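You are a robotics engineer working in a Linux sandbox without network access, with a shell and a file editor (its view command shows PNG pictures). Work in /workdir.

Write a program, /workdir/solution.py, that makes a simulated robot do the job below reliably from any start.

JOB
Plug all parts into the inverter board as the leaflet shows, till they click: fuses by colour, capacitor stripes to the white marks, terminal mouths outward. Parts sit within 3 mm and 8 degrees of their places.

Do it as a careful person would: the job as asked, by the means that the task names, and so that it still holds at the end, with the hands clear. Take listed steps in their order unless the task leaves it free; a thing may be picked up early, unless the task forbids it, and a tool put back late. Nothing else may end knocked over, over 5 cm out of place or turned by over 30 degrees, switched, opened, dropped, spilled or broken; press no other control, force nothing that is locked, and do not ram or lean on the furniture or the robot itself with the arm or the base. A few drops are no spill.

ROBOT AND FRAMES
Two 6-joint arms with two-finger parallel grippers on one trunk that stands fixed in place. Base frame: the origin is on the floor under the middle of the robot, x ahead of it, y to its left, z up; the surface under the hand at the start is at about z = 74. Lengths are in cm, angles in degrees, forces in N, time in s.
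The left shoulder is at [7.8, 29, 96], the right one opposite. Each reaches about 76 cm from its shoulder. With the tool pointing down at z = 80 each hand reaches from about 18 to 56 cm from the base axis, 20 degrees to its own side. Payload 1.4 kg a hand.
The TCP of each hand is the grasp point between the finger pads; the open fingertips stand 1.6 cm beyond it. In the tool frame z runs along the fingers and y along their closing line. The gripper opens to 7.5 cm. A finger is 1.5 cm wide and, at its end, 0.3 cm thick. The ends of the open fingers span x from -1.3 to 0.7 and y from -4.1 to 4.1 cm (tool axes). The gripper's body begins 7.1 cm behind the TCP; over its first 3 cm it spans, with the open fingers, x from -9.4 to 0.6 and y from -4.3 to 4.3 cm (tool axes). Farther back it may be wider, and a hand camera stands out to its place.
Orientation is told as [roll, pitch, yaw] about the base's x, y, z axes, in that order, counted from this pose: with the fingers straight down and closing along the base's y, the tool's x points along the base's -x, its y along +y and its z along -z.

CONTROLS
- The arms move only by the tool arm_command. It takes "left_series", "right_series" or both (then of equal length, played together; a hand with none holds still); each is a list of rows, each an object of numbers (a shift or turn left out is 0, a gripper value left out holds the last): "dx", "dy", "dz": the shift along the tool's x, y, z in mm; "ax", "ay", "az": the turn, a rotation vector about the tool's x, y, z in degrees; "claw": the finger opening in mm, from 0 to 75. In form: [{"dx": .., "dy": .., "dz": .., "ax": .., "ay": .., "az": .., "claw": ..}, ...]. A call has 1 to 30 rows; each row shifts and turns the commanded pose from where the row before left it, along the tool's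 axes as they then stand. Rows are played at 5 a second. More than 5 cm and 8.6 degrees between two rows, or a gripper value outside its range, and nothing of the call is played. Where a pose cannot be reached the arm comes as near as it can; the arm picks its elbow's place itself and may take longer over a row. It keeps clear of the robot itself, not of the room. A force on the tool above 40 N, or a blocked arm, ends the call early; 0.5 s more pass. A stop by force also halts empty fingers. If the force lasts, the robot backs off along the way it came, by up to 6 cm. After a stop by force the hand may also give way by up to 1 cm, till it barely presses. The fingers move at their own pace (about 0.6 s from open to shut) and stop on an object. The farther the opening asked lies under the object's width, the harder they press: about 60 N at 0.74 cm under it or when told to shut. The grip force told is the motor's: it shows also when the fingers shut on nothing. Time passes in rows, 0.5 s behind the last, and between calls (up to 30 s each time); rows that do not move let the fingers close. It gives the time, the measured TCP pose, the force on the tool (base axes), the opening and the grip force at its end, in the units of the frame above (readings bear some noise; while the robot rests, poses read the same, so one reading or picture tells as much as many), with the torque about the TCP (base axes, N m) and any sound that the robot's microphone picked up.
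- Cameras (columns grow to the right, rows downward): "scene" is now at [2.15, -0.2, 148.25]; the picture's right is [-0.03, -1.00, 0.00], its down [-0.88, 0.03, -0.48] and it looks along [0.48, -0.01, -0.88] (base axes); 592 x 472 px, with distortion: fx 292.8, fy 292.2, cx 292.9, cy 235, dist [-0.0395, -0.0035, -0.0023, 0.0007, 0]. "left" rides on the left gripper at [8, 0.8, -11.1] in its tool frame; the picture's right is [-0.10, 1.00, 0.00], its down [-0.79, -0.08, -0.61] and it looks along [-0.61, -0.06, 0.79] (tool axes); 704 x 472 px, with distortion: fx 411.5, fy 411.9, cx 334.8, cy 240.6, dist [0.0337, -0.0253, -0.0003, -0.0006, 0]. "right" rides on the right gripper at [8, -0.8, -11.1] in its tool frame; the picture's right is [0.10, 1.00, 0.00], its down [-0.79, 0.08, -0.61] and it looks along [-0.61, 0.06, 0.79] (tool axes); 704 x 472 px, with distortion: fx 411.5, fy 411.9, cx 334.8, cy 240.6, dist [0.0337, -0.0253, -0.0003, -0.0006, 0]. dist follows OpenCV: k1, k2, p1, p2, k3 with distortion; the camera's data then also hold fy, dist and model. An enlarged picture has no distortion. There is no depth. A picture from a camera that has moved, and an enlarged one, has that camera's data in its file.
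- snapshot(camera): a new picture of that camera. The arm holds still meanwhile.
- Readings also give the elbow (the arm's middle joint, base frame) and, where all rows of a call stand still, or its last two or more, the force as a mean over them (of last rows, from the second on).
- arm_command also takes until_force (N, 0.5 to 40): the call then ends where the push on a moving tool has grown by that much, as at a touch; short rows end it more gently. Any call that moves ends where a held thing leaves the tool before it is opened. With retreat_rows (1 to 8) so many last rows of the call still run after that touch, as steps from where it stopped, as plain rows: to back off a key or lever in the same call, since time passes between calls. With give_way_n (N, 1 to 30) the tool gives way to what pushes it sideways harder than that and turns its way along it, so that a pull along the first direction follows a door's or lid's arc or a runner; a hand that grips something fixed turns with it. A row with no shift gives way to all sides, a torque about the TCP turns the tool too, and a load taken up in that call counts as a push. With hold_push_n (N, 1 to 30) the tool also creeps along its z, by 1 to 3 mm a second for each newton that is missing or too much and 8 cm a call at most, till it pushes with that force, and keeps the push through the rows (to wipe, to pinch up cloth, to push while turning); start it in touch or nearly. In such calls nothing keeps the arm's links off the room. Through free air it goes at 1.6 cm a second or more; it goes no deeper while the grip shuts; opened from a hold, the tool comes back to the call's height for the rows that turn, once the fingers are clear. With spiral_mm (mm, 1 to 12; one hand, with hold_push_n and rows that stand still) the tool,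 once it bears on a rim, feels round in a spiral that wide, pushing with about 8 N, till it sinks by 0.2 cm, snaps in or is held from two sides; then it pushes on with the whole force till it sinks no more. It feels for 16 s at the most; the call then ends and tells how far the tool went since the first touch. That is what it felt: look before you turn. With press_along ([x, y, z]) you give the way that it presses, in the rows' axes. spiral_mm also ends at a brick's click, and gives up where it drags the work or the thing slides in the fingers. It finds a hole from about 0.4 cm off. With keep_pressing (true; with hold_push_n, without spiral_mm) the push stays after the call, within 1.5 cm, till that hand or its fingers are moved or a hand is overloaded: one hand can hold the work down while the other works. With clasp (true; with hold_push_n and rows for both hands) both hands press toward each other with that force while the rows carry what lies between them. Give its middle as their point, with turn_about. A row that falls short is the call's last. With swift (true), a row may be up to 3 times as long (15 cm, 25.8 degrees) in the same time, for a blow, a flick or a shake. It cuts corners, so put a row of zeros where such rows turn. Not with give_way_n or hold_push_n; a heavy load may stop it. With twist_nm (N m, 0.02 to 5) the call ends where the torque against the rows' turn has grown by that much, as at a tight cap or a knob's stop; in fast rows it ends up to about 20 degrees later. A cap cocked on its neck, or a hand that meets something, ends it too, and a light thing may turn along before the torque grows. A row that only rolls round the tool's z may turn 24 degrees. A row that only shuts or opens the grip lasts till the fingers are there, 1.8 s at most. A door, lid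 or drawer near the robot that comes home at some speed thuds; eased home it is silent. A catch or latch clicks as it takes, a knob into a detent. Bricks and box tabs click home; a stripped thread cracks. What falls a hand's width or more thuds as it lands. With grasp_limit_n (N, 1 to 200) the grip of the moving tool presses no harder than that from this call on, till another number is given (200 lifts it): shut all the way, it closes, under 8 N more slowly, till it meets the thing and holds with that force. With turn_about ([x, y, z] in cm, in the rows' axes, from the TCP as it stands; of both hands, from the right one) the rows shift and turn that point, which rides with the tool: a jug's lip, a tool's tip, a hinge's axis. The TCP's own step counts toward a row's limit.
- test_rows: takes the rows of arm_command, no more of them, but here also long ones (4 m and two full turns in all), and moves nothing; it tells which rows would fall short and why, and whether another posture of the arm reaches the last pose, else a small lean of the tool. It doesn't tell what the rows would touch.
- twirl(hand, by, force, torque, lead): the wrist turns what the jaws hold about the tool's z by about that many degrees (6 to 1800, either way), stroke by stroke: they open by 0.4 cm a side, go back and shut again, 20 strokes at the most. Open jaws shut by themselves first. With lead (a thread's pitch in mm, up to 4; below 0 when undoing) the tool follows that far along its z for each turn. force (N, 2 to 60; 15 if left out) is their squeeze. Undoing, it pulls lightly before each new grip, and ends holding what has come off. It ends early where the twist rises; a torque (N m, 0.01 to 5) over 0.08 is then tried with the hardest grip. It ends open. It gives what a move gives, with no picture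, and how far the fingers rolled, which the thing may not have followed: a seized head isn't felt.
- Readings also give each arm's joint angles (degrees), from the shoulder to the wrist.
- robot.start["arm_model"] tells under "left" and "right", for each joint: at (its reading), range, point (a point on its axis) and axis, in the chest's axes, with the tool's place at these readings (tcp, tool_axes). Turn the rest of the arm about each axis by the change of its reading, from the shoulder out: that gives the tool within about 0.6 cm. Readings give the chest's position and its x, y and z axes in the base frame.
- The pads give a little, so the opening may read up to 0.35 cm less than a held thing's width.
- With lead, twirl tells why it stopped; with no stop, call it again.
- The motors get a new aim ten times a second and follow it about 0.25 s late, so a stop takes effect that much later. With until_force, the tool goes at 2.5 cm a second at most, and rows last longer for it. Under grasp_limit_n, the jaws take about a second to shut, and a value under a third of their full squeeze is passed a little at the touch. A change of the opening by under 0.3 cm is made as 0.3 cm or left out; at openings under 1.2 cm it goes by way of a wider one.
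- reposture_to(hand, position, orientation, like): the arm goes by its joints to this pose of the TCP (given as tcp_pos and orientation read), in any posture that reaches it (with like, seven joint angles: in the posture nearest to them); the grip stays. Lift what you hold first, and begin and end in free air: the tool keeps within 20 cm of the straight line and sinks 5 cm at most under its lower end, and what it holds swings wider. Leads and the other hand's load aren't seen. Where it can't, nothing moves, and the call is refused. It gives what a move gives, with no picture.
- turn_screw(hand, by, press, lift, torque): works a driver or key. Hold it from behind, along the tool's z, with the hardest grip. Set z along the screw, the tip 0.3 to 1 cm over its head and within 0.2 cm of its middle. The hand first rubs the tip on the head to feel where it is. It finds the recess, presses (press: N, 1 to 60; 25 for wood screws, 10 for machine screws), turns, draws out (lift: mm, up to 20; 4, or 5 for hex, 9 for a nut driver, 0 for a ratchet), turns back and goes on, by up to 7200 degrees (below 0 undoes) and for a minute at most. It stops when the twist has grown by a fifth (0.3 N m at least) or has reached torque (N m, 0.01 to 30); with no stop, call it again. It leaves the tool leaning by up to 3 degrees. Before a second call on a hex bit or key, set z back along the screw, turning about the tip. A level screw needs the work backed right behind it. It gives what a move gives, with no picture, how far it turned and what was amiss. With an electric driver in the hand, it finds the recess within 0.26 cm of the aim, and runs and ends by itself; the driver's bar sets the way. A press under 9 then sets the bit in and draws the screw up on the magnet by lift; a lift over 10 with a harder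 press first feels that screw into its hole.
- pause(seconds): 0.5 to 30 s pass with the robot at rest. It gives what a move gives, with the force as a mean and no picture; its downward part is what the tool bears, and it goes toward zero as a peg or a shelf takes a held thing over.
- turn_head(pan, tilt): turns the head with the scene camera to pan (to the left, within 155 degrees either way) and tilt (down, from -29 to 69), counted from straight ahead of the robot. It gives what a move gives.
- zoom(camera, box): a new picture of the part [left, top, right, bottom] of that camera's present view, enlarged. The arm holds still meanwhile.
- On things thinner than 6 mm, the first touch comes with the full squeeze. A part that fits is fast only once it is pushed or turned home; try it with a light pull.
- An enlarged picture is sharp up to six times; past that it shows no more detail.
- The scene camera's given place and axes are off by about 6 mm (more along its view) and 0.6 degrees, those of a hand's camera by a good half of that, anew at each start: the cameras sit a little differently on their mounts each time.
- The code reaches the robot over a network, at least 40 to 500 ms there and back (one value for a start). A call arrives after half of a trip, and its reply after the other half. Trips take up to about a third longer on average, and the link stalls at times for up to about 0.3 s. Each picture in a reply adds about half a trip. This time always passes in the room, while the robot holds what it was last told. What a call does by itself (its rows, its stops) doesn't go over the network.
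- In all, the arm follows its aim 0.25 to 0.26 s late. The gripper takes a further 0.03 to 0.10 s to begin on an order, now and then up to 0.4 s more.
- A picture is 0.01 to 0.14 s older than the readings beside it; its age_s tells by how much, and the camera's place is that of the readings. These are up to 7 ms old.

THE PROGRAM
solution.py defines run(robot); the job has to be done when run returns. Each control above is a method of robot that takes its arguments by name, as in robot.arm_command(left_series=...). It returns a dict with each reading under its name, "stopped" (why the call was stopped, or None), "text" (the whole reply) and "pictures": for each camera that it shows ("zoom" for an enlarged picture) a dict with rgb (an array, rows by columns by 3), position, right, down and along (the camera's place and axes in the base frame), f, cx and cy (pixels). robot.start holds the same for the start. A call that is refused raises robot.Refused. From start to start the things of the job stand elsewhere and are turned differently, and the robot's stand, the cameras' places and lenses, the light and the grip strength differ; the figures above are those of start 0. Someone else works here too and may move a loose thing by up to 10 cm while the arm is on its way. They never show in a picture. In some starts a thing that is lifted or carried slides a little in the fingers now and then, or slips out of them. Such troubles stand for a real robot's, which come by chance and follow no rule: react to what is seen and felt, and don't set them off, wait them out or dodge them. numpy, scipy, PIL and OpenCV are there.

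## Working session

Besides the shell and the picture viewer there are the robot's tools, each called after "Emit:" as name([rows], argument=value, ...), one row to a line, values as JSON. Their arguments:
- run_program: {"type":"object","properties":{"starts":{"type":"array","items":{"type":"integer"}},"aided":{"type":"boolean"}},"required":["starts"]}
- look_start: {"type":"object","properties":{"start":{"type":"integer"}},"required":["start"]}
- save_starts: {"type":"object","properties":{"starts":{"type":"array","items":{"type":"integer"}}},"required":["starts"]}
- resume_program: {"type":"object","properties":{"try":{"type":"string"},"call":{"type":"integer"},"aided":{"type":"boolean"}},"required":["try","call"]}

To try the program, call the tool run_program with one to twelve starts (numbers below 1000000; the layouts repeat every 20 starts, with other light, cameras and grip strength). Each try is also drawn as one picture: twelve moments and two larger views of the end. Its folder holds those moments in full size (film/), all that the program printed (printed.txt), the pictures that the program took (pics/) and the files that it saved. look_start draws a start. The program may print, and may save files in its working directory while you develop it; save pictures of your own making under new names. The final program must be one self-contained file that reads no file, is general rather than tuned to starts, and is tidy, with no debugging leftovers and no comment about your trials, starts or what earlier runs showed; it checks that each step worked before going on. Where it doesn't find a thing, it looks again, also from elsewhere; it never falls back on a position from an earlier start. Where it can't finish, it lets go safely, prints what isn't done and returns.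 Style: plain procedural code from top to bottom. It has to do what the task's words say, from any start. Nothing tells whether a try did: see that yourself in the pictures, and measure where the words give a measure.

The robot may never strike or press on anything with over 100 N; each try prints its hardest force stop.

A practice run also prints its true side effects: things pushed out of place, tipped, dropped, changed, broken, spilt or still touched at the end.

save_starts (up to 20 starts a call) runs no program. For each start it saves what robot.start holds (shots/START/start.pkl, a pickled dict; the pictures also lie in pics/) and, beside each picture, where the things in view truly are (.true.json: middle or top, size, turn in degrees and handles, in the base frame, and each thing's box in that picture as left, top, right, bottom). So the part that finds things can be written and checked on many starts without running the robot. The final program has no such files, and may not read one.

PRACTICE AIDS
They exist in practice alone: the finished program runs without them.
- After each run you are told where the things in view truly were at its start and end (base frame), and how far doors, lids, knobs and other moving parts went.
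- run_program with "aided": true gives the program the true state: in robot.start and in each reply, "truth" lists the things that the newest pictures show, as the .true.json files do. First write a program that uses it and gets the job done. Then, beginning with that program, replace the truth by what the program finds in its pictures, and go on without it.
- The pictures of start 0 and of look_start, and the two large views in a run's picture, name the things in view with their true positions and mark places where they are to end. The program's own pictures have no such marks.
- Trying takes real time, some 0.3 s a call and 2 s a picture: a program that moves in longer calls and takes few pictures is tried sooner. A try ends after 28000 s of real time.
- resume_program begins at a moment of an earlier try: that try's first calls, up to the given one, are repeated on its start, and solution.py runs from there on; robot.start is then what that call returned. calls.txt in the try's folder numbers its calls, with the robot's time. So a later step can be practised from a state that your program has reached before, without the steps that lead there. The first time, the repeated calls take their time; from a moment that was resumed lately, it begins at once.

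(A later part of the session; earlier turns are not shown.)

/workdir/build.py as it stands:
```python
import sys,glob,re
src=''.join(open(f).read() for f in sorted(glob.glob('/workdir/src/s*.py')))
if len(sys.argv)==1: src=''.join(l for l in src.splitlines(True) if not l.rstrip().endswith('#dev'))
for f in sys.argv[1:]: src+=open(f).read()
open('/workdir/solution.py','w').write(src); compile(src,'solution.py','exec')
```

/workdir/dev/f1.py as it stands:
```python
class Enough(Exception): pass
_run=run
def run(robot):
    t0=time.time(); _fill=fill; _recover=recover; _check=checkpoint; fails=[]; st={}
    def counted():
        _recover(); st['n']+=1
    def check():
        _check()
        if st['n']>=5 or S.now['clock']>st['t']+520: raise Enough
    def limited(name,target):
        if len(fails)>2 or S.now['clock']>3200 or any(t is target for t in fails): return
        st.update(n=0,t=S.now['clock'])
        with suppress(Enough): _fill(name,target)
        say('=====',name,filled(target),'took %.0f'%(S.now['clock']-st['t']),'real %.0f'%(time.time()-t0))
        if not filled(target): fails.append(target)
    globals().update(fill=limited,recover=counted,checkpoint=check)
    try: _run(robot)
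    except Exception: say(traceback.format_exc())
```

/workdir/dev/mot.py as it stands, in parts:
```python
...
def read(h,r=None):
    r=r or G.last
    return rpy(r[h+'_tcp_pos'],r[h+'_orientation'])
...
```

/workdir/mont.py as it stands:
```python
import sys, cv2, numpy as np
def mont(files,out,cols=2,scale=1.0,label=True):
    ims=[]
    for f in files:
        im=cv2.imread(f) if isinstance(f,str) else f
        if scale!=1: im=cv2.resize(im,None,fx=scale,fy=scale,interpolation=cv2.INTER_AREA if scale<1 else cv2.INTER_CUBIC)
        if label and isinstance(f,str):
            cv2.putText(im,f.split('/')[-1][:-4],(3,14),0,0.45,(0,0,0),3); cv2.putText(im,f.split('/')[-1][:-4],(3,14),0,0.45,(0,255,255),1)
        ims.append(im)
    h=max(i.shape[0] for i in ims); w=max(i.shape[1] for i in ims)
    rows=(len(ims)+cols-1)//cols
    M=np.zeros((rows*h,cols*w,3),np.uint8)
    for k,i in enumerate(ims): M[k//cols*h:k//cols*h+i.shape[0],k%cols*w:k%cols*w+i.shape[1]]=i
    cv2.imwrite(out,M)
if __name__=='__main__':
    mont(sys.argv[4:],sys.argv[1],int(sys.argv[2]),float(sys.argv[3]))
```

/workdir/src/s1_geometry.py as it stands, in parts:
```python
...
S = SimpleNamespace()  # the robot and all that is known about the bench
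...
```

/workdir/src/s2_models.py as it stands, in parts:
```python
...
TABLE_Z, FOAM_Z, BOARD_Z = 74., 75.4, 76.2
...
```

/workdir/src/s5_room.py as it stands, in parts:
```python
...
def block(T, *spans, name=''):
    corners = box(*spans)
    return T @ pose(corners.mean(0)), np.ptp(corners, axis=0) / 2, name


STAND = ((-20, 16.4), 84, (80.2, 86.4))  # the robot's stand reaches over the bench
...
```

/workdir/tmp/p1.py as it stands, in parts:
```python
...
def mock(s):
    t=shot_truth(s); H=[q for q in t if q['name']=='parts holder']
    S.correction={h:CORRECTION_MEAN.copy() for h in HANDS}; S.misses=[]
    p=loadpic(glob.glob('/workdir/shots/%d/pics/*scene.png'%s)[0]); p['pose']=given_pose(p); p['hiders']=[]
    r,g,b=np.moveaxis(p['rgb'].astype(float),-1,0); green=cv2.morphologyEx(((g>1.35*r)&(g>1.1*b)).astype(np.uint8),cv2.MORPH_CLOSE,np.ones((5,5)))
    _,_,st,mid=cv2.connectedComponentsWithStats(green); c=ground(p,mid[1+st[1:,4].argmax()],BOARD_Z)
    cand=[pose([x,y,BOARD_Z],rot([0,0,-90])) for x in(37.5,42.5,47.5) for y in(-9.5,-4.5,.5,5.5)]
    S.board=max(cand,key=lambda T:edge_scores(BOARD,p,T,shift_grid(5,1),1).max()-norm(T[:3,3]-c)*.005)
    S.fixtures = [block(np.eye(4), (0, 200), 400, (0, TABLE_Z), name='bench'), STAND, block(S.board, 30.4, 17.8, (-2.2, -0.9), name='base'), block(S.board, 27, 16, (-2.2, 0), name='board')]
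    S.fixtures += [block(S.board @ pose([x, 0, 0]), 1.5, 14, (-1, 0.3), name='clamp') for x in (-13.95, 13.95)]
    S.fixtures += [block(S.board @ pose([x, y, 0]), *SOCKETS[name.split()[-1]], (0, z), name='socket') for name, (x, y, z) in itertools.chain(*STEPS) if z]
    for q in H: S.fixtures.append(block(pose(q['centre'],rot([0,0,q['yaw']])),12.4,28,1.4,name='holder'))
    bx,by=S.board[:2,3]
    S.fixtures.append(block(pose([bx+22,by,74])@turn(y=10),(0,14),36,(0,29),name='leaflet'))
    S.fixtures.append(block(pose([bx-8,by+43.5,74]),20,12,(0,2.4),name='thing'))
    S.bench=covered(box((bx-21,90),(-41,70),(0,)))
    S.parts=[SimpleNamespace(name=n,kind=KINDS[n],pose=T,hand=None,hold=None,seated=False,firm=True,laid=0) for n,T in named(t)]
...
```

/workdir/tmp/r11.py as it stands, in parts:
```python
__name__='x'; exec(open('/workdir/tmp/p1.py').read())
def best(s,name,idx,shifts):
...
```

```bash
cd /workdir; cat src/s4_arms.py; sed -n 1,20p src/s1_geometry.py; cat dev/lib.py
```

```text
# ---------------------------------------------------------------- readings and calibration
# Each arm has 24 corrections: joint offsets, joint give under load, a nudge of its base and one of its camera.

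CORRECTION_MEAN = np.r_[np.zeros(6), 0, 0.05, 0.02, 0.27, 0.15, 0, np.zeros(12)]
CORRECTION_SIGMA = np.r_[0.7, 0.5, 0.5, 2.5, 1.8, 1.5, 0.01, 0.04, 0.04, 0.12, 0.2, 0.01,
                         1.2, 0.7, 0.7, 0.4, 0.5, 0.5, 0.3, 0.3, 0.3, 0.25, 0.25, 0.25]
BACKLASH = np.array([0.17, 0.07, 0.02, 0.05, 0.05, 0.06])
STIFFNESS = np.array([80, 80, 80, 10, 10, 10])  # N m per radian


def call(name, **arguments):
    try:
        reply = getattr(S.robot, name)(**arguments)
    except S.robot.Refused as refusal:
        raise Trouble('%s was refused: %s' % (name, refusal))
    if 'left_tcp_pos' in reply:
        S.now = reply
    for sound in re.findall(r'\b(snap|pop)\b', ' '.join(re.findall('heard:.*', reply['text']))):
        S.clicked = sound == 'snap'
    return reply


def read_tool(hand):
    R = Rotation.from_euler('xyz', S.now[hand + '_orientation'], degrees=True).as_matrix()
    return pose(S.now[hand + '_tcp_pos'], R @ DOWN)


def gap(hand):
    return S.now[hand + '_finger_gap']


def joints(hand):
    """The joint readings, made finer with the reading of the tool's place."""
    q = np.delete(S.now[hand + '_joint angles'], 2)
    miss = carry(inv(forward(hand, q)), S.now[hand + '_tcp_pos'])
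    return q + np.linalg.lstsq(joint_twists(hand, q, np.eye(4))[:3], miss, rcond=0.05)[0]


def loads(hand, q):
    """The torque (N m) that the arm's weight puts on each joint."""
    tool, places, axes = chain(hand, q)
    centres = np.vstack([(places[1:4] + places[2:5]) / 2, places[4], carry(tool, [-3.5, 0, -9])])
    weights = np.array([0.128, 0.098, 0.044, 0.039, 0.078]) * (np.arange(1, 6) >= np.arange(6)[:, None])
    arms = ((centres - places[:, None]) * weights[..., None]).sum(1)
    return arms[:, 0] * axes[:, 1] - arms[:, 1] * axes[:, 0]


def stand(hand):
    shoulder = pose([6, 30 * SIDE[hand], 96])
    return nudge(shoulder, S.correction[hand][12:18]) @ inv(shoulder)


def mount(hand):
    return nudge(S.mount[hand], S.correction[hand][18:])


def true_joints(hand, q):
    return q + S.correction[hand][:6] + S.correction[hand][6:12] * loads(hand, q)


def settled_joints(hand):
    """The joint readings, less the play that the last motion has taken up."""
    q = joints(hand)
    return q - BACKLASH * S.way[hand]


def tool_at(hand, q):
    return stand(hand) @ forward(hand, true_joints(hand, q))


def tool(hand):
    """Where the tool truly is."""
    return tool_at(hand, settled_joints(hand))


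def rough_joints(hand, T):
    """The readings at which the tool is about at T, or at each of a stack of poses."""
    c = S.correction[hand]
    return inverse(hand, inv(stand(hand)) @ T) - c[:6] - c[6:12] * [0, 10, 5.2, 0.4, 0, 0]


def solve(hand, T):
    """The readings at which the tool is truly at T."""
    q = rough_joints(hand, T)
    return q + inverse(hand, inv(stand(hand)) @ T) - true_joints(hand, q)


def weigh(information, shift, angle):
    """A whitening matrix for a fit, with a floor under its errors."""
    spread = inv(information + 1e-4 * np.eye(6)) + np.diag([shift ** 2] * 3 + [angle ** 2] * 3)
    return np.linalg.cholesky(inv(spread)).T


def calibrate(hand):
    """Fits the arm's corrections to all sightings of the board and of the hand's own fingers."""
    for _ in range(3):
        c = S.correction[hand]
        A, b = [np.diag(1 / CORRECTION_SIGMA)], [(CORRECTION_MEAN - c) / CORRECTION_SIGMA]
        for q, seen, white in S.sightings[hand] + S.finger_sightings[hand]:
            frame = mount(hand) @ seen
            J = np.zeros((6, 24))
            J[:, 18:] = lever(seen)
            if q is None:
                miss = offset(frame, np.eye(4))
            else:
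                miss = offset(tool_at(hand, q) @ frame, S.board)
                J[:, :6] = joint_twists(hand, true_joints(hand, q), frame)
                J[:, 6:12] = J[:, :6] * loads(hand, q)
                J[:, 12:18] = lever(inv(pose([6, 30 * SIDE[hand], 96])) @ S.board)
            trust = 1 if _ == 0 else 1 / np.sqrt(1 + norm(white @ miss) ** 2 / 25)
            A.append(trust * white @ J)
            b.append(trust * white @ miss)
        S.correction[hand] = c + np.linalg.lstsq(np.vstack(A), np.concatenate(b), rcond=None)[0]


def lever(T):
    """How a frame that lies at T in another is nudged by a nudge of that other (6 x 6)."""
    R = T[:3, :3]
    return np.block([[R.T, (np.radians(np.cross(np.eye(3), T[:3, 3])) @ R).T], [np.zeros((3, 3)), R.T]])


# ---------------------------------------------------------------- pictures

def given_pose(pic):
    U, _, V = np.linalg.svd(np.c_[pic['right'], pic['down'], pic['along']])
    return pose(pic['position'], U @ V)


def hiders(skip=None):
    """The hands, the fixtures and the parts that are held or seated, as solids in the world."""
    solids = [s for hand in HANDS for s in moved(hand_solids(gap(hand)), tool(hand), 0.06)]
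    solids += [planes(carry(T, box(*(2 * half - 0.1)))) for T, half, name in S.fixtures
               if name in ('stand', 'holder', 'base', 'board', 'socket')]
    for part in S.parts:
        if (part.seated or part.hand) and part is not skip:
            T = tool(part.hand) @ part.hold if part.hand else part.pose
            solids += moved([planes(box(*part.kind.size[:2], (0, part.kind.size[2])))], T, 0.08)
    return solids


def dress(pic, camera, skip):
    pic = dict(pic, camera=camera, hiders=hiders(skip))
    pic['pose'] = S.scene_fix @ given_pose(pic) if camera == 'scene' else tool(camera) @ mount(camera)
    return pic


def snapshot(camera, skip=None):
    pic = dress(call('snapshot', camera=camera)['pictures'][camera], camera, skip)
    S.lens[camera] = pic
    return pic


def zoom(camera, point, times, skip=None):
    """An enlarged picture round a point of the world."""
    whole = dict(S.lens[camera])
    if camera != 'scene':
        whole['pose'] = tool(camera) @ mount(camera)
    size = np.array(whole['rgb'].shape[1::-1])
    corner = np.clip(pixel(whole, point) - size / times / 2, 0, size - size / times)
    reply = call('zoom', camera=camera, box=[int(v) for v in (*corner, *(corner + size / times))])
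    return dress(reply['pictures']['zoom'], camera, skip)


# ---------------------------------------------------------------- moving
# S.aim holds the commanded joints. Friction keeps each joint behind its aim, as a rule by S.lag and just now by S.trail,
# so fine moves aim that far ahead.

def row(step):
    return dict(zip(('dx', 'dy', 'dz', 'ax', 'ay', 'az'), (step * [10, 10, 10, 1, 1, 1]).tolist()))


def rows_to(hand, aims):
    """Rows that take the commanded pose through the given joint angles."""
    rows, q, A = [], S.aim[hand], forward(hand, S.aim[hand])
    for aim in aims:
        for count in itertools.count(1):
            poses = [A] + [forward(hand, q + (aim - q) * (k + 1) / count) for k in range(count)]
            steps = np.array([offset(a, b) for a, b in zip(poses, poses[1:])])
            if norm(steps[:, :3]).max() < 4 and norm(steps[:, 3:]).max() < 8.4:
                break
        rows += [row(step) for step in steps]
        q, A = aim, poses[-1]
    return rows


def play(hand, aims, claw=None, rest=1, **options):
    """Plays a path of commanded joint angles."""
    aims = [np.clip(aim, LOW + 0.3, HIGH - 0.3) for aim in aims]
    rows = rows_to(hand, aims) + [{'dx': 0.} for _ in range(rest)]
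    if claw is not None:
        rows[0]['claw'] = float(np.clip(10 * claw, 0, 75))
    before = joints(hand)
    if aims:
        S.aim[hand], S.trail[hand] = aims[-1], np.zeros(6)
    for first in range(0, len(rows), 30):
        reply = call('arm_command', **{hand + '_series': rows[first:first + 30]}, **options)
        S.adrift[hand] |= 'out of reach' in reply['text']
        if reply['stopped']:
            for each in HANDS:
                S.aim[each], S.adrift[each] = joints(each), True
            raise Trouble('the %s arm was stopped: %s' % (hand, reply['stopped']))
    q = joints(hand)
    ahead = S.aim[hand] - q
    S.way[hand] = np.where(abs(q - before) > 0.15, np.sign(np.where(abs(ahead) > 0.2, ahead, q - before)), S.way[hand])


def anchor(hand):
    """Makes the commanded pose a known one again. The hand has to be in free air."""
    q = np.clip(joints(hand), LOW + 1, HIGH - 1)
    T = forward(hand, q)
    angles = Rotation.from_matrix(T[:3, :3] @ DOWN).as_euler('xyz', degrees=True)
    with suppress(Trouble):
        call('reposture_to', hand=hand, position=T[:3, 3].tolist(), orientation=angles.tolist(),
             like=np.insert(q, 2, 0).tolist())
        S.adrift[hand] = False
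    S.aim[hand] = q


def leading(hand, path):
    """Aims that make the joints follow a path of wanted angles in spite of their friction."""
    path = np.vstack([settled_joints(hand), path])
    way = np.sign(path[-1] - path[0]) * (abs(path[-1] - path[0]) > 0.12)
    lag = np.where(way > 0, *S.lag[hand])
    lag += 0.8 * (S.trail[hand] * way > 0) * (abs(S.trail[hand]) - lag)
    return list(path + np.where(way == 0, S.way[hand] * BACKLASH, way * (lag + BACKLASH)))


def learn_lag(hand, motion):
    """Notes how far the joints trail their aims after they have turned by so much in free air."""
    q = joints(hand)
    trail = np.clip(S.aim[hand] - q, -2.2, 2.2)
    S.trail[hand] = trail * (abs(motion) > 0.4) * (trail * motion > 0)
    for side, known in zip((1, -1), S.lag[hand]):
        known += 0.2 * (q[2] > 55) * (S.trail[hand] * side > 0) * np.clip(abs(trail) - known, -0.5, 0.5)


def thrust(hand, point, force):
    """How far the aims have to lead the soft joints to press straight down on a point with that force."""
    arms = np.degrees(joint_twists(hand, joints(hand), inv(tool(hand)) @ pose(point))[2]) / 100
    return np.degrees(-force * arms / STIFFNESS)


def glide(hand, goal, speed=2.5, learn=False, push=None, **options):
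    """Moves the tool in a straight line to a true pose, at so many cm a second, and then adds a thrust, if any."""
    start, before = tool(hand), joints(hand)
    step = offset(start, goal)
    count = int(max(norm(step[:3]) * 5 / speed, norm(step[3:]) / speed, 1.5) + 0.5)
    aims = leading(hand, [solve(hand, between(start, goal, (k + 1) / count)) for k in range(count)])
    if push is not None:
        aims += [aims[-1] + push * share for share in (0, 0.33, 0.67, 1)]
    play(hand, aims, **{'rest': 2, **options})
    if learn:
        learn_lag(hand, joints(hand) - before)


def set_down(hand, tip, point):
    """Lowers a point of the tool frame on to a point just below it and lets it bear there lightly.

    The wrist steers, in small steps, while the other joints rest in their friction. Then the shoulder alone goes down.
    """
    shoulder_lag = max(S.trail[hand][1], S.lag[hand][0, 1])
    for steps_left in range(9, -1, -1):
        q, T, step = joints(hand), tool(hand) @ pose(tip), np.zeros(6)
        J = T[:3, :3] @ joint_twists(hand, q, pose(tip))[:3]
        step[[1, 3, 4]] = np.linalg.solve(J[:, [1, 3, 4]], point - T[:3, 3])
        aim = q + (S.lag[hand][0] - S.lag[hand][1]) / 2
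        if norm(J[:2, 3:] @ step[3:]) < 0.11 - 0.006 * steps_left or not steps_left:
            break
        way = np.sign(step) * (abs(step) > 0.09) * [0, 0, 0, 1, 1, 0]
        lead = way * (np.where(way > 0, *S.lag[hand]) + BACKLASH * (1 - way * S.way[hand]))
        aim = np.where(way == 0, aim, q + step + lead)
        play(hand, [(S.aim[hand] + aim) / 2, aim])
    say('   steered', 9 - steps_left, norm(J[:2, 3:] @ step[3:]), 'q3', q[2])  #dev
    down, push = (q + step + shoulder_lag + 0.6 - aim) * np.eye(6)[1], thrust(hand, point, 4)
    play(hand, [aim + down * share for share in (0.5, 0.7, 0.85, 1, 1)] + [aim + down + push * share for share in (0.5, 1)])


def grip(hand, opening, **options):
    play(hand, [], claw=opening, rest=3, **options)
"""Plugs all parts into the inverter board, in the leaflet's order.

Lengths are in cm and angles in degrees. A pose is a 4x4 matrix. The world frame is the base frame, made exact on
the board: all cameras and both arms are calibrated against it.
"""
import itertools
import re
from contextlib import suppress
from types import SimpleNamespace

import cv2
import numpy as np
from numpy.linalg import inv
from scipy.optimize import nnls
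from scipy.spatial import ConvexHull
from scipy.spatial.transform import Rotation

S = SimpleNamespace()  # the robot and all that is known about the bench


import sys,glob,pickle,json,os
sys.path.insert(0,'/workdir/dev')
exec(''.join(open(f).read() for f in sorted(glob.glob('/workdir/src/s*.py'))))
from data import *
np.set_printoptions(precision=2,suppress=True,linewidth=200)
_t=open('/workdir/dev/tail.py').read(); exec(_t[_t.index('def overlay'):])
def named(truth):
    out=[];n=0
    for q in truth:
        if q['name'] in TN:
            name=TN[q['name']]
            if 'fuse' in name: name=('yellow','green','orange')[n]+' fuse'; n+=1
            out.append((name,truth_pose(q)))
    return out
def shot_truth(s):
    d=json.load(open(glob.glob('/workdir/shots/%d/pics/*scene.true.json'%(s%20))[0])); return d if isinstance(d,list) else d['things']
def runpics(d):
    out=[]
    ps=sorted(glob.glob(d+'/p[0-9]*.pkl'),key=lambda f:int(os.path.basename(f)[1:-4]))
    fs=sorted([f for f in glob.glob(d+'/pics/*.png') if not os.path.basename(f).startswith('000_')],key=lambda f:int(os.path.basename(f).split('_')[0]))
    if len(fs)==len(ps)+1: del fs[3]
    byn={int(os.path.basename(f).split('_')[0]):f for f in fs}
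    for f,g in zip(ps,fs):
        n=int(os.path.basename(f)[1:-4]); t=pickle.load(open(f,'rb')); p=t[0]; p['file']=g; p['n']=n; p['tools'],p['parts'],p['board']=t[1:4]; out.append(p)
    return out
def moves(d):
    out={}
    with open(d+'/moves.pkl','rb') as f:
        while True:
            try: n,st,stop=pickle.load(f); out[n]=st
            except EOFError: return out
def pic_at(d,n):
    """Picture of call n with its state restored into S."""
    ps=sorted(glob.glob(d+'/p[0-9]*.pkl')); fs=sorted([f for f in glob.glob(d+'/pics/*.png') if not os.path.basename(f).startswith('000_')],key=lambda f:int(os.path.basename(f).split('_')[0]))
    k=[int(os.path.basename(f)[1:-4]) for f in ps].index(n); t=pickle.load(open(ps[k],'rb')); p=t[0]
    same=[f for f in fs if norm(np.array(json.load(open(f[:-4]+'.json'))['position'])-p['position'])<1e-3 and abs(json.load(open(f[:-4]+'.json'))['f']-p['f'])<.5 and norm(np.array(json.load(open(f[:-4]+'.json'))['along'])-p['along'])<1e-4] if 0 else None
    tt=[i for i,f in enumerate(ps) if True]; uniq=[]; 
    cl=[l.split() for l in open(d+'/calls.txt')]
    p['file']=None; p['tools'],parts,S.board,_,S.balance,S.fixtures=t[1:7]
    for f in fs:
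        j=json.load(open(f[:-4]+'.json'))
        if 'position' in j and norm(np.array(j['position'])-p['position'])<.006 and norm(np.array(j['along'])-p['along'])<2e-3 and abs(j.get('f',j.get('fx',0))-p['f'])<1: p['file']=f; break
    rgb(p); S.parts=[SimpleNamespace(name=a,kind=KINDS[a],pose=T,hand=h,hold=H,seated=s,firm=True,laid=0) for a,T,h,H,s in parts]
    globals()['tool']=lambda h:p['tools'][h][0]; globals()['gap']=lambda h:p['tools'][h][1]
    p['hiders']=hiders(); return p
```

```bash
cd /workdir; export OMP_NUM_THREADS=1; sed -i '/from scipy.optimize import nnls/d' src/s1_geometry.py
python3 - <<'E'
s=open('/workdir/tmp/p1.py').read()
s=s.replace("    S.fixtures = [block(np.eye(4), (0, 200), 400, (0, TABLE_Z), name='bench'), STAND,","    S.stand=block(np.eye(4),*STAND,name='stand')\n    S.fixtures = [block(np.eye(4), (0, 200), 400, (0, TABLE_Z), name='bench'), S.stand,")
open('/workdir/tmp/p1.py','w').write(s)
E
nproc; (python3 tmp/p1.py 3 8 & python3 tmp/p1.py 14 6 & python3 tmp/p1.py 7 9 & python3 tmp/p1.py 13 5 & wait) 2>&1 | tail -30
```

```text
1
14 [47.5 -4.5] 20s chok:l1H/10 tran:r19/19 capa:l30/30 capa:l10H/30 capa:l24H/40 heat:r29H/40 driv:r48H/30 rela:l10H/10 rela:r0H/40 oran:l3H/10 gree:l0/0 yell:l0/0 term:r0/0 term:l20H/10
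3 [42.5  0.5] 34s chok:r0H/0 tran:r48P>r0H/0 capa:l0/0 capa:l0/0 capa:r10H/10 heat:r19H/30 driv:r0/0 rela:r0H/10 rela:r20H/19 oran:l3H/10 gree:l3H/10 yell:l0/0 term:r0/0 term:r0/0
7 [47.5 -4.5] 36s chok:l9H/10 tran:r10H/10 capa:l30/30 capa:r0H/19 capa:l10H/30 heat:r54P>l0H/10 driv:r19H/19 rela:r0/0 rela:l36P>l0H/0 oran:l10/10 gree:l3H/10 yell:l3H/19 term:r0/0 term:r0/0
6 [47.5 -9.5] 28s chok:l9H/0 tran:r0H/10 capa:r10/10 capa:r20/19 capa:l30H/30 heat:r31P>l0H/0 driv:l11H/10 rela:r10H/40 oran:r0/0 gree:l23H/0 yell:l0/0 term:r0/0 term:r0P>l10H/10
9 [42.5 -9.5] 18s chok:l31H/30 capa:r0/0 capa:l10/10 capa:l10H/19 heat:l40H/0 driv:l1H/10 rela:r20H/30 rela:r9H/40 oran:l3H/10 gree:l13H/10 yell:l0/0 term:r0/0 term:r0/0
13 [37.5  0.5] 55s chok:l21H/30 tran:r10H/0 capa:l0/0 capa:l0/0 capa:l10H/19 heat:r53P>l0H/0 driv:r0H/10 rela:l0H/10 rela:l30P>l0H/0 oran:l23P>l10H/10 gree:l0/0 yell:l0/0 term:r10H/19 term:l0H/10
8 [37.5 -4.5] 26s chok:l23P>r0H/0 tran:r20H/0 capa:l0/0 capa:l14H/0 capa:l10H/10 heat:r20H/30 driv:r0H/10 rela:r19H/10 rela:r20H/19 oran:l0/0 gree:l0/0 yell:l7H/19 term:r0/0 term:r10/10
5 [42.5 -4.5] 7s chok:l9H/0 tran:r0H/0 capa:r0/0 capa:l0/0 capa:l30H/19 heat:r20H/40 driv:r10H/10 rela:l0H/0 rela:r20H/30 oran:l0/0 gree:l3H/10 yell:l3H/0 term:r0/0 term:r0/0
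```

```bash
cd /workdir; cp -r src tmp/src_v2; python3 build.py dev/tail.py dev/f1.py
```

```text
(no output)
```

Emit:
run_program(starts=[3,8,14,5])

```text
start 3: the program ran to its end; ended at 1332 s after 665 calls; force stops 0; side effects: none; picture: runs/020_start3/film.png
truly, at the start (base frame, cm): smoothing capacitor middle [51.3, 28.6, 77.0], turned -90.0 degrees; smoothing capacitor middle [30.9, 15.3, 75.2], turned 156.0 degrees; smoothing capacitor middle [44.1, 21.8, 77.0], turned -90.0 degrees; heat sink middle [55.5, -10.1, 75.2], turned 71.0 degrees; drive transformer middle [73.2, -25.2, 75.5], turned -169.0 degrees; ring choke middle [28.5, 1.6, 74.8], turned 37.0 degrees; changeover relay middle [57.8, -19.4, 75.0], turned -110.0 degrees; changeover relay middle [30.1, -11.3, 75.0], turned -144.0 degrees; blade fuse middle [29.7, 28.6, 75.9], turned -90.0 degrees; blade fuse middle [36.6, 35.5, 74.4], turned 57.0 degrees; blade fuse middle [25.6, 14.1, 74.4], turned -137.0 degrees; driver module middle [34.5, -20.7, 76.4], turned -85.0 degrees; terminal plug middle [42.3, -26.9, 75.9], turned -85.0 degrees; terminal plug middle [28.0, -28.2, 75.9], turned -85.0 degrees; parts holder middle [40.5, 25.2, 74.7], turned -90.0 degrees; parts holder middle [38.4, -23.8, 74.7], turned -85.0 degrees
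truly, at the end (base frame, cm): smoothing capacitor middle [47.7, 0.9, 77.9], turned -90.0 degrees; smoothing capacitor middle [47.7, 10.5, 77.9], turned -90.0 degrees; smoothing capacitor middle [47.7, 5.7, 77.9], turned -90.0 degrees; heat sink middle [47.9, -6.0, 77.5], turned -91.0 degrees; drive transformer middle [42.3, 10.0, 77.4], turned -90.0 degrees; ring choke middle [42.3, 4.0, 77.6], turned -90.0 degrees; changeover relay middle [42.5, -6.5, 78.5], turned -90.0 degrees; changeover relay middle [42.5, -1.5, 78.5], turned -90.0 degrees; blade fuse middle [37.7, 10.6, 78.1], turned -90.0 degrees; blade fuse middle [37.7, 6.3, 78.1], turned -90.0 degrees; blade fuse middle [37.7, 1.9, 78.1], turned -90.0 degrees; driver module middle [37.5, -4.5, 78.2], turned -90.0 degrees; terminal plug middle [37.7, -11.3, 77.7], turned -90.0 degrees; terminal plug middle [42.7, -11.3, 77.7], turned -90.0 degrees; multimeter middle [28.5, 56.5, 75.1], turned -90.0 degrees; tray middle [34.5, 44.0, 75.1], turned -90.0 degrees
Trying again: the grip on the heat sink missed
All parts are plugged in.

start 8: the program ran to its end; ended at 55 s after 28 calls; force stops 0; side effects: none; picture: runs/020_start8/film.png
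truly, at the start (base frame, cm): smoothing capacitor middle [54.9, 26.6, 75.2], turned -38.0 degrees; smoothing capacitor middle [31.9, 16.8, 77.0], turned -90.0 degrees; smoothing capacitor middle [41.7, 12.6, 75.2], turned 88.0 degrees; heat sink middle [60.0, -32.5, 75.2], turned -149.0 degrees; drive transformer middle [54.9, -15.6, 75.5], turned -103.0 degrees; ring choke middle [20.6, 0.3, 74.8], turned 11.0 degrees; changeover relay middle [54.4, -21.7, 75.0], turned 112.0 degrees; changeover relay middle [52.5, -4.3, 75.0], turned 161.0 degrees; blade fuse middle [26.9, 30.1, 74.4], turned 83.0 degrees; blade fuse middle [39.1, 23.6, 75.9], turned -90.0 degrees; blade fuse middle [24.7, 16.8, 75.9], turned -90.0 degrees; driver module middle [22.4, -15.6, 74.6], turned 6.0 degrees; terminal plug middle [36.9, -33.4, 75.9], turned -99.0 degrees; terminal plug middle [22.6, -31.2, 75.9], turned -99.0 degrees; parts holder middle [33.8, -29.5, 74.7], turned -99.0 degrees; parts holder middle [35.5, 20.2, 74.7], turned -90.0 degrees
truly, at the end (base frame, cm): smoothing capacitor middle [54.9, 26.6, 75.2], turned -38.0 degrees; smoothing capacitor middle [31.9, 16.8, 77.0], turned -90.0 degrees; smoothing capacitor middle [41.7, 12.6, 75.2], turned 88.0 degrees; heat sink middle [60.0, -32.5, 75.2], turned -149.0 degrees; drive transformer middle [54.9, -15.6, 75.5], turned -103.0 degrees; ring choke middle [20.6, 0.3, 74.8], turned 11.0 degrees; changeover relay middle [54.4, -21.7, 75.0], turned 112.0 degrees; changeover relay middle [52.5, -4.3, 75.0], turned 161.0 degrees; blade fuse middle [26.9, 30.1, 74.4], turned 83.0 degrees; blade fuse middle [39.1, 23.6, 75.9], turned -90.0 degrees; blade fuse middle [24.7, 16.8, 75.9], turned -90.0 degrees; driver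 module middle [22.4, -15.6, 74.6], turned 6.0 degrees; terminal plug middle [36.9, -33.4, 75.9], turned -99.0 degrees; terminal plug middle [22.6, -31.2, 75.9], turned -99.0 degrees; multimeter middle [23.5, 51.5, 75.1], turned -90.0 degrees; fuse tin middle [34.0, 50.5, 75.0], turned -90.0 degrees
Giving up: the left camera does not find the board
Not plugged in: choke, transformer, capacitor, capacitor, capacitor, heat sink, driver, relay, relay, orange fuse, green fuse, yellow fuse, terminal, terminal

start 14: the program ran to its end; ended at 1219 s after 634 calls; force stops 12, the hardest at 40 N; side effects: none; picture: runs/020_start14/film.png
truly, at the start (base frame, cm): smoothing capacitor middle [63.7, 31.8, 75.2], turned -9.0 degrees; smoothing capacitor middle [46.7, 13.6, 75.2], turned 88.0 degrees; smoothing capacitor middle [45.9, 18.3, 77.0], turned -88.0 degrees; heat sink middle [62.4, -11.3, 75.2], turned 18.0 degrees; drive transformer middle [49.1, -25.8, 76.5], turned -90.0 degrees; ring choke middle [30.2, -1.6, 74.8], turned 128.0 degrees; changeover relay middle [31.4, -12.9, 75.0], turned 67.0 degrees; changeover relay middle [43.7, -39.1, 75.0], turned 6.0 degrees; blade fuse middle [31.3, 24.5, 75.9], turned -88.0 degrees; blade fuse middle [45.7, 25.1, 75.9], turned -88.0 degrees; blade fuse middle [30.7, 11.2, 74.4], turned -28.0 degrees; driver module middle [61.7, -2.2, 74.6], turned -102.0 degrees; terminal plug middle [49.1, -32.6, 75.9], turned -90.0 degrees; terminal plug middle [32.3, -18.8, 74.8], turned -89.0 degrees; multimeter middle [33.5, 51.5, 75.1], turned -90.0 degrees; tray middle [39.5, 39.0, 75.1], turned -90.0 degrees
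truly, at the end (base frame, cm): smoothing capacitor middle [52.7, 5.5, 77.9], turned -90.0 degrees; smoothing capacitor middle [46.7, 13.6, 75.2], turned 88.0 degrees; smoothing capacitor middle [52.7, 0.7, 77.9], turned -90.0 degrees; heat sink middle [52.9, -11.0, 77.5], turned -90.0 degrees; drive transformer middle [47.3, 5.0, 77.4], turned -90.0 degrees; ring choke middle [32.2, -7.9, 74.8], turned -120.0 degrees; changeover relay middle [31.4, -12.9, 75.0], turned 67.0 degrees; changeover relay middle [43.7, -39.1, 75.0], turned 6.0 degrees; blade fuse middle [31.3, 24.5, 75.9], turned -88.0 degrees; blade fuse middle [45.7, 25.1, 75.9], turned -88.0 degrees; blade fuse middle [30.7, 11.2, 74.4], turned -28.0 degrees; driver module middle [61.7, -2.2, 74.6], turned -102.0 degrees; terminal plug middle [49.1, -32.6, 75.9], turned -90.0 degrees; terminal plug middle [32.3, -18.8, 74.8], turned -89.0 degrees; multimeter middle [33.5, 51.5, 75.1], turned -90.0 degrees; tray middle [39.5, 39.0, 75.1], turned -90.0 degrees
Trying again: the left arm was stopped: stopped in row 1 (left hand): the force on the tool passed its limit at 40 N (the readings are from after the stop); the commanded pose is now the measured one
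Trying again: the left arm was stopped: stopped in row 2 (left hand): the force on the tool passed its limit at 40 N (the readings are from after the stop); the commanded pose is now the measured one
Trying again: the left arm did not arrive
Trying again: the left arm did not arrive
Trying again: the left arm was stopped: stopped in row 4 (left hand): the force on the tool passed its limit at 40 N (the readings are from after the stop); the commanded pose is now the measured one
Trying again: the left arm was stopped: stopped in row 4 (left hand): the force on the tool passed its limit at 40 N (the readings are from after the stop); the commanded pose is now the measured one
Trying again: the left arm was stopped: stopped in row 3 (left hand): the force on the tool passed its limit at 40 N (the readings are from after the stop); the commanded pose is now the measured one
Trying again: the left arm was stopped: stopped in row 2 (left hand): the force on the tool passed its limit at 40 N (the readings are from after the stop); the commanded pose is now the measured one
Trying again: the left arm was stopped: stopped in row 7 (left hand): the force on the tool passed its limit at 40 N (the readings are from after the stop); the commanded pose is now the measured one
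Trying again: the left arm was stopped: stopped in row 3 (left hand): the force on the tool passed its limit at 40 N (the readings are from after the stop); the commanded pose is now the measured one
Trying again: the driver is not where it was
Trying again: the driver is not where it was
Trying again: the driver is not where it was
Trying again: the driver is not where it was
Trying again: the driver is not where it was
Not plugged in: choke, capacitor, driver, relay, relay, orange fuse, green fuse, yellow fuse, terminal, terminal

start 5: the program ran to its end; ended at 1501 s after 882 calls; force stops 6, the hardest at 40 N; side effects: none; picture: runs/020_start5/film.png
truly, at the start (base frame, cm): smoothing capacitor middle [64.9, 28.5, 75.2], turned 170.0 degrees; smoothing capacitor middle [34.3, 13.7, 77.0], turned -86.0 degrees; smoothing capacitor middle [41.5, 14.2, 77.0], turned -86.0 degrees; heat sink middle [57.3, -11.8, 75.2], turned -95.0 degrees; drive transformer middle [30.5, -4.4, 75.5], turned 9.0 degrees; ring choke middle [57.0, 18.9, 74.8], turned 106.0 degrees; changeover relay middle [57.7, -27.4, 75.0], turned -84.0 degrees; changeover relay middle [29.3, -13.0, 75.0], turned 112.0 degrees; blade fuse middle [29.9, 29.3, 74.4], turned 112.0 degrees; blade fuse middle [54.2, 31.7, 74.4], turned -179.0 degrees; blade fuse middle [27.1, 13.1, 75.9], turned -86.0 degrees; driver module middle [53.6, -19.4, 74.6], turned 83.0 degrees; terminal plug middle [42.2, -33.9, 75.9], turned -90.0 degrees; terminal plug middle [27.8, -34.0, 75.9], turned -90.0 degrees; parts holder middle [37.6, 17.3, 74.7], turned -86.0 degrees; parts holder middle [38.6, -30.6, 74.7], turned -90.0 degrees
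truly, at the end (base frame, cm): smoothing capacitor middle [47.7, 5.5, 77.9], turned -90.0 degrees; smoothing capacitor middle [47.7, -4.1, 77.9], turned -90.0 degrees; smoothing capacitor middle [47.7, 0.6, 77.9], turned -90.0 degrees; heat sink middle [47.9, -11.0, 77.5], turned -90.0 degrees; drive transformer middle [42.3, 5.0, 77.4], turned -91.0 degrees; ring choke middle [42.3, -0.9, 77.6], turned -90.0 degrees; changeover relay middle [25.7, -4.1, 76.1], turned -91.0 degrees; changeover relay middle [42.5, -6.5, 78.5], turned -90.0 degrees; blade fuse middle [37.7, 5.7, 78.1], turned -90.0 degrees; blade fuse middle [37.7, 1.3, 78.0], turned -90.0 degrees; blade fuse middle [37.7, -3.1, 78.1], turned -90.0 degrees; driver module middle [37.4, -9.5, 78.2], turned -90.0 degrees; terminal plug middle [37.7, -16.3, 77.7], turned -90.0 degrees; terminal plug middle [42.7, -16.3, 77.7], turned -90.0 degrees; multimeter middle [28.5, 51.5, 75.1], turned -90.0 degrees; fuse tin middle [39.0, 50.5, 75.0], turned -90.0 degrees
Trying again: the grip on the relay missed
Trying again: the left arm was stopped: stopped in row 7 (left hand): the force on the tool passed its limit at 40 N (the readings are from after the stop); the commanded pose is now the measured one
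Trying again: the left arm was stopped: stopped in row 6 (left hand): the force on the tool passed its limit at 40 N (the readings are from after the stop); the commanded pose is now the measured one
Trying again: the left arm was stopped: stopped in row 1 (left hand): the force on the tool passed its limit at 40 N (the readings are from after the stop); the commanded pose is now the measured one
Trying again: the left arm was stopped: stopped in row 2 (left hand): the force on the tool passed its limit at 40 N (the readings are from after the stop); the commanded pose is now the measured one
Trying again: the grip on the orange fuse missed
Trying again: the right arm was stopped: stopped in row 6 (right hand): the arm was blocked; the commanded pose is now the measured one
Not plugged in: relay
```

```bash
cd /workdir; cat runs/020_start8/out.txt | cut -c1-200; grep -E "=====|TROUBLE" runs/020_start3/out.txt | cut -c1-120;  grep -E "=====|TROUBLE" runs/020_start5/out.txt | cut -c1-120; grep -E "=====|TROUBLE" runs/020_start14/out.txt | cut -c1-120
```

```text
[8 10s]   stand [0.28 .00 .00 -.00 .00 .72] 0.61
[111 227s] ===== choke True took 130 real 260
[159 336s] ===== transformer True took 109 real 376
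[184 388s] ===== capacitor True took 47 real 443
[202 423s] ===== capacitor True took 36 real 493
[232 499s] ===== capacitor True took 76 real 590
[241 523s] TROUBLE the grip on the heat sink missed
[299 638s] ===== heat sink True took 134 real 786
[319 679s] ===== driver True took 41 real 840
[351 750s] ===== relay True took 66 real 916
[513 1027s] ===== relay True took 277 real 1258
[545 1098s] ===== orange fuse True took 65 real 1363
[580 1175s] ===== green fuse True took 77 real 1472
[598 1215s] ===== yellow fuse True took 40 real 1521
[620 1256s] ===== terminal True took 36 real 1581
[663 1327s] ===== terminal True took 71 real 1691
[97 178s] ===== choke True took 92 real 223
[135 262s] ===== transformer True took 84 real 308
[155 301s] ===== capacitor True took 33 real 354
[204 377s] ===== capacitor True took 76 real 455
[233 438s] ===== capacitor True took 61 real 543
[324 589s] ===== heat sink True took 146 real 764
[451 784s] ===== driver True took 194 real 1012
[489 860s] ===== relay True took 71 real 1124
[496 874s] TROUBLE the grip on the relay missed
[529 934s] TROUBLE the left arm was stopped: stopped in row 7 (left hand): the force on the tool passed its limit at 40 
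[569 989s] TROUBLE the left arm was stopped: stopped in row 6 (left hand): the force on the tool passed its limit at 40 
[621 1065s] TROUBLE the left arm was stopped: stopped in row 1 (left hand): the force on the tool passed its limit at 40
[641 1093s] TROUBLE the left arm was stopped: stopped in row 2 (left hand): the force on the tool passed its limit at 40
[643 1096s] ===== relay False took 236 real 1443
[678 1163s] TROUBLE the grip on the orange fuse missed
[712 1225s] ===== orange fuse True took 119 real 1639
[746 1291s] ===== green fuse True took 66 real 1735
[828 1417s] TROUBLE the right arm was stopped: stopped in row 6 (right hand): the arm was blocked; the commanded pose is
[842 1437s] ===== yellow fuse True took 146 real 1936
[861 1469s] ===== terminal True took 27 real 1972
[880 1497s] ===== terminal True took 28 real 2009
[186 337s] TROUBLE the left arm was stopped: stopped in row 1 (left hand): the force on the tool passed its limit at 40 
[201 361s] TROUBLE the left arm was stopped: stopped in row 2 (left hand): the force on the tool passed its limit at 40 
[205 368s] TROUBLE the left arm did not arrive
[208 373s] TROUBLE the left arm did not arrive
[238 421s] TROUBLE the left arm was stopped: stopped in row 4 (left hand): the force on the tool passed its limit at 40 
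[240 425s] ===== choke False took 330 real 520
[296 524s] ===== transformer True took 99 real 640
[327 587s] TROUBLE the left arm was stopped: stopped in row 4 (left hand): the force on the tool passed its limit at 40 
[348 621s] TROUBLE the left arm was stopped: stopped in row 3 (left hand): the force on the tool passed its limit at 40 
[365 648s] TROUBLE the left arm was stopped: stopped in row 2 (left hand): the force on the tool passed its limit at 40 
[387 683s] TROUBLE the left arm was stopped: stopped in row 7 (left hand): the force on the tool passed its limit at 40 
[408 717s] TROUBLE the left arm was stopped: stopped in row 3 (left hand): the force on the tool passed its limit at 40 
[410 721s] ===== capacitor False took 191 real 910
[426 746s] ===== capacitor True took 26 real 937
[468 833s] ===== capacitor True took 87 real 1055
[535 977s] ===== heat sink True took 136 real 1232
[538 982s] TROUBLE the driver is not where it was
[556 1020s] TROUBLE the driver is not where it was
[573 1055s] TROUBLE the driver is not where it was
[588 1086s] TROUBLE the driver is not where it was
[624 1206s] TROUBLE the driver is not where it was
[625 1208s] ===== driver False took 232 real 1557
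```

View /workdir/runs/020_start3/film.png

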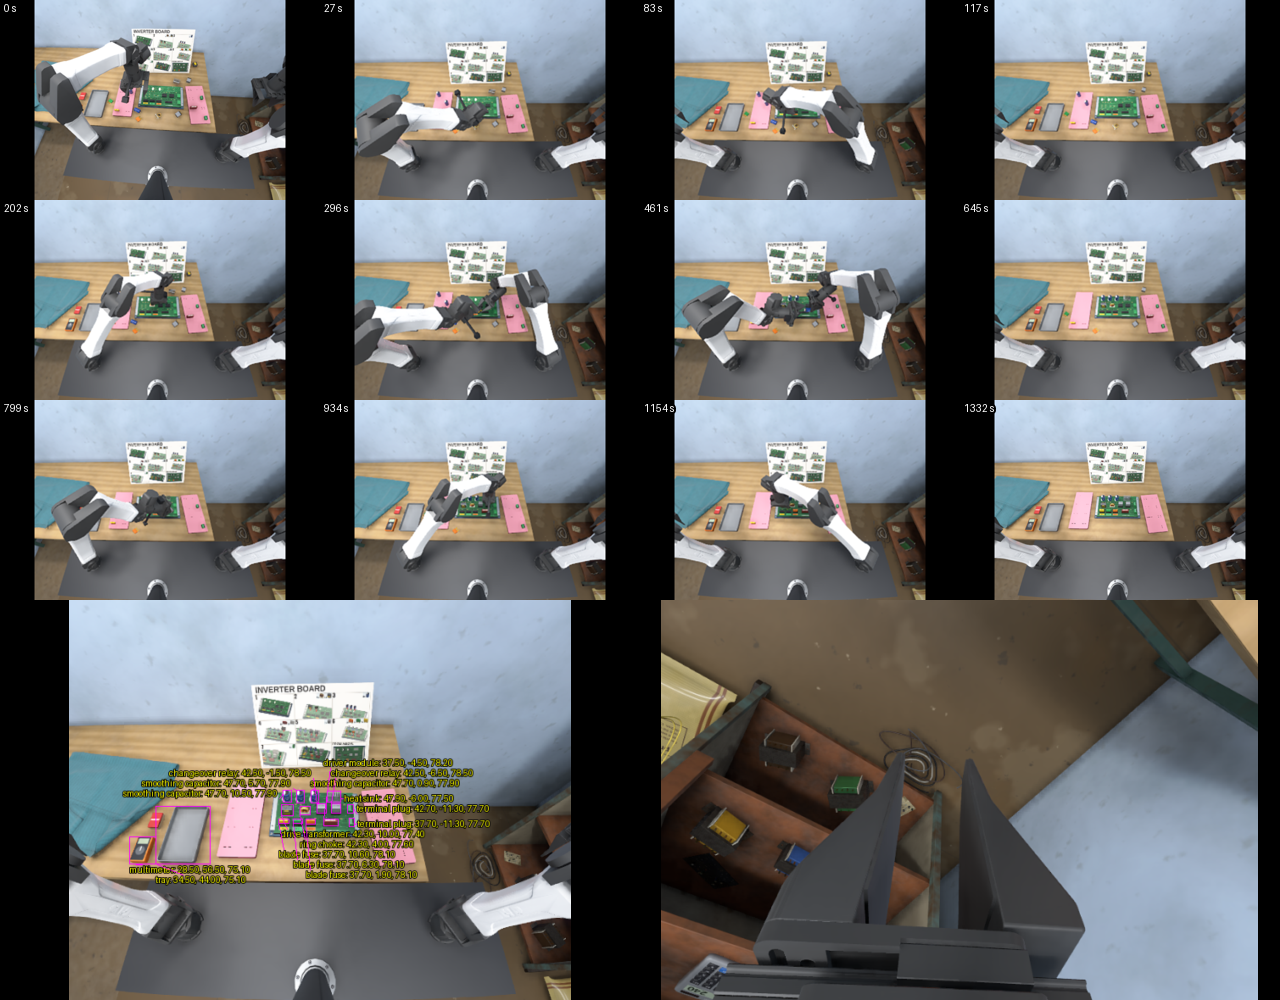

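```bash
cd /workdir; ls runs/020_start8/pics/*.png; ls runs/020_start3/*inspect*; rm -f tmp/m.png; python3 mont.py tmp/m.png 4 0.45 $(ls runs/020_start8/pics/*left.png | sort -V); cat runs/020_start8/calls.txt | cut -c1-100 | tail -22
```

```text
runs/020_start8/pics/000_left.png
runs/020_start8/pics/000_right.png
runs/020_start8/pics/000_scene.png
runs/020_start8/pics/007_scene.png
runs/020_start8/pics/008_zoom.png
runs/020_start8/pics/009_scene.png
runs/020_start8/pics/010_scene.png
runs/020_start8/pics/011_zoom.png
runs/020_start8/pics/012_zoom.png
runs/020_start8/pics/013_zoom.png
runs/020_start8/pics/014_zoom.png
runs/020_start8/pics/017_left.png
runs/020_start8/pics/020_left.png
runs/020_start8/pics/022_left.png
runs/020_start8/pics/025_left.png
runs/020_start8/pics/027_left.png
runs/020_start8/pics/030_left.png
runs/020_start8/pics/032_left.png
runs/020_start3/o0161_inspect.jpg
runs/020_start3/o0234_inspect.jpg
runs/020_start3/o0321_inspect.jpg
runs/020_start3/o0515_inspect.jpg
runs/020_start3/o0600_inspect.jpg
runs/020_start3/o0665_inspect.jpg
7 11.1 s zoom
8 13.0 s snapshot
9 13.4 s snapshot
10 13.8 s zoom
11 14.1 s zoom
12 14.5 s zoom
13 14.9 s zoom
14 21.8 s arm_command
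15 22.0 s snapshot
16 27.6 s arm_command
17 27.8 s snapshot
18 31.3 s arm_command
19 31.5 s snapshot
20 35.4 s arm_command
21 35.6 s snapshot
22 38.5 s arm_command
23 38.8 s snapshot
24 45.5 s arm_command
25 45.7 s snapshot
26 49.7 s arm_command
27 50.0 s snapshot
28 55.2 s arm_command
```

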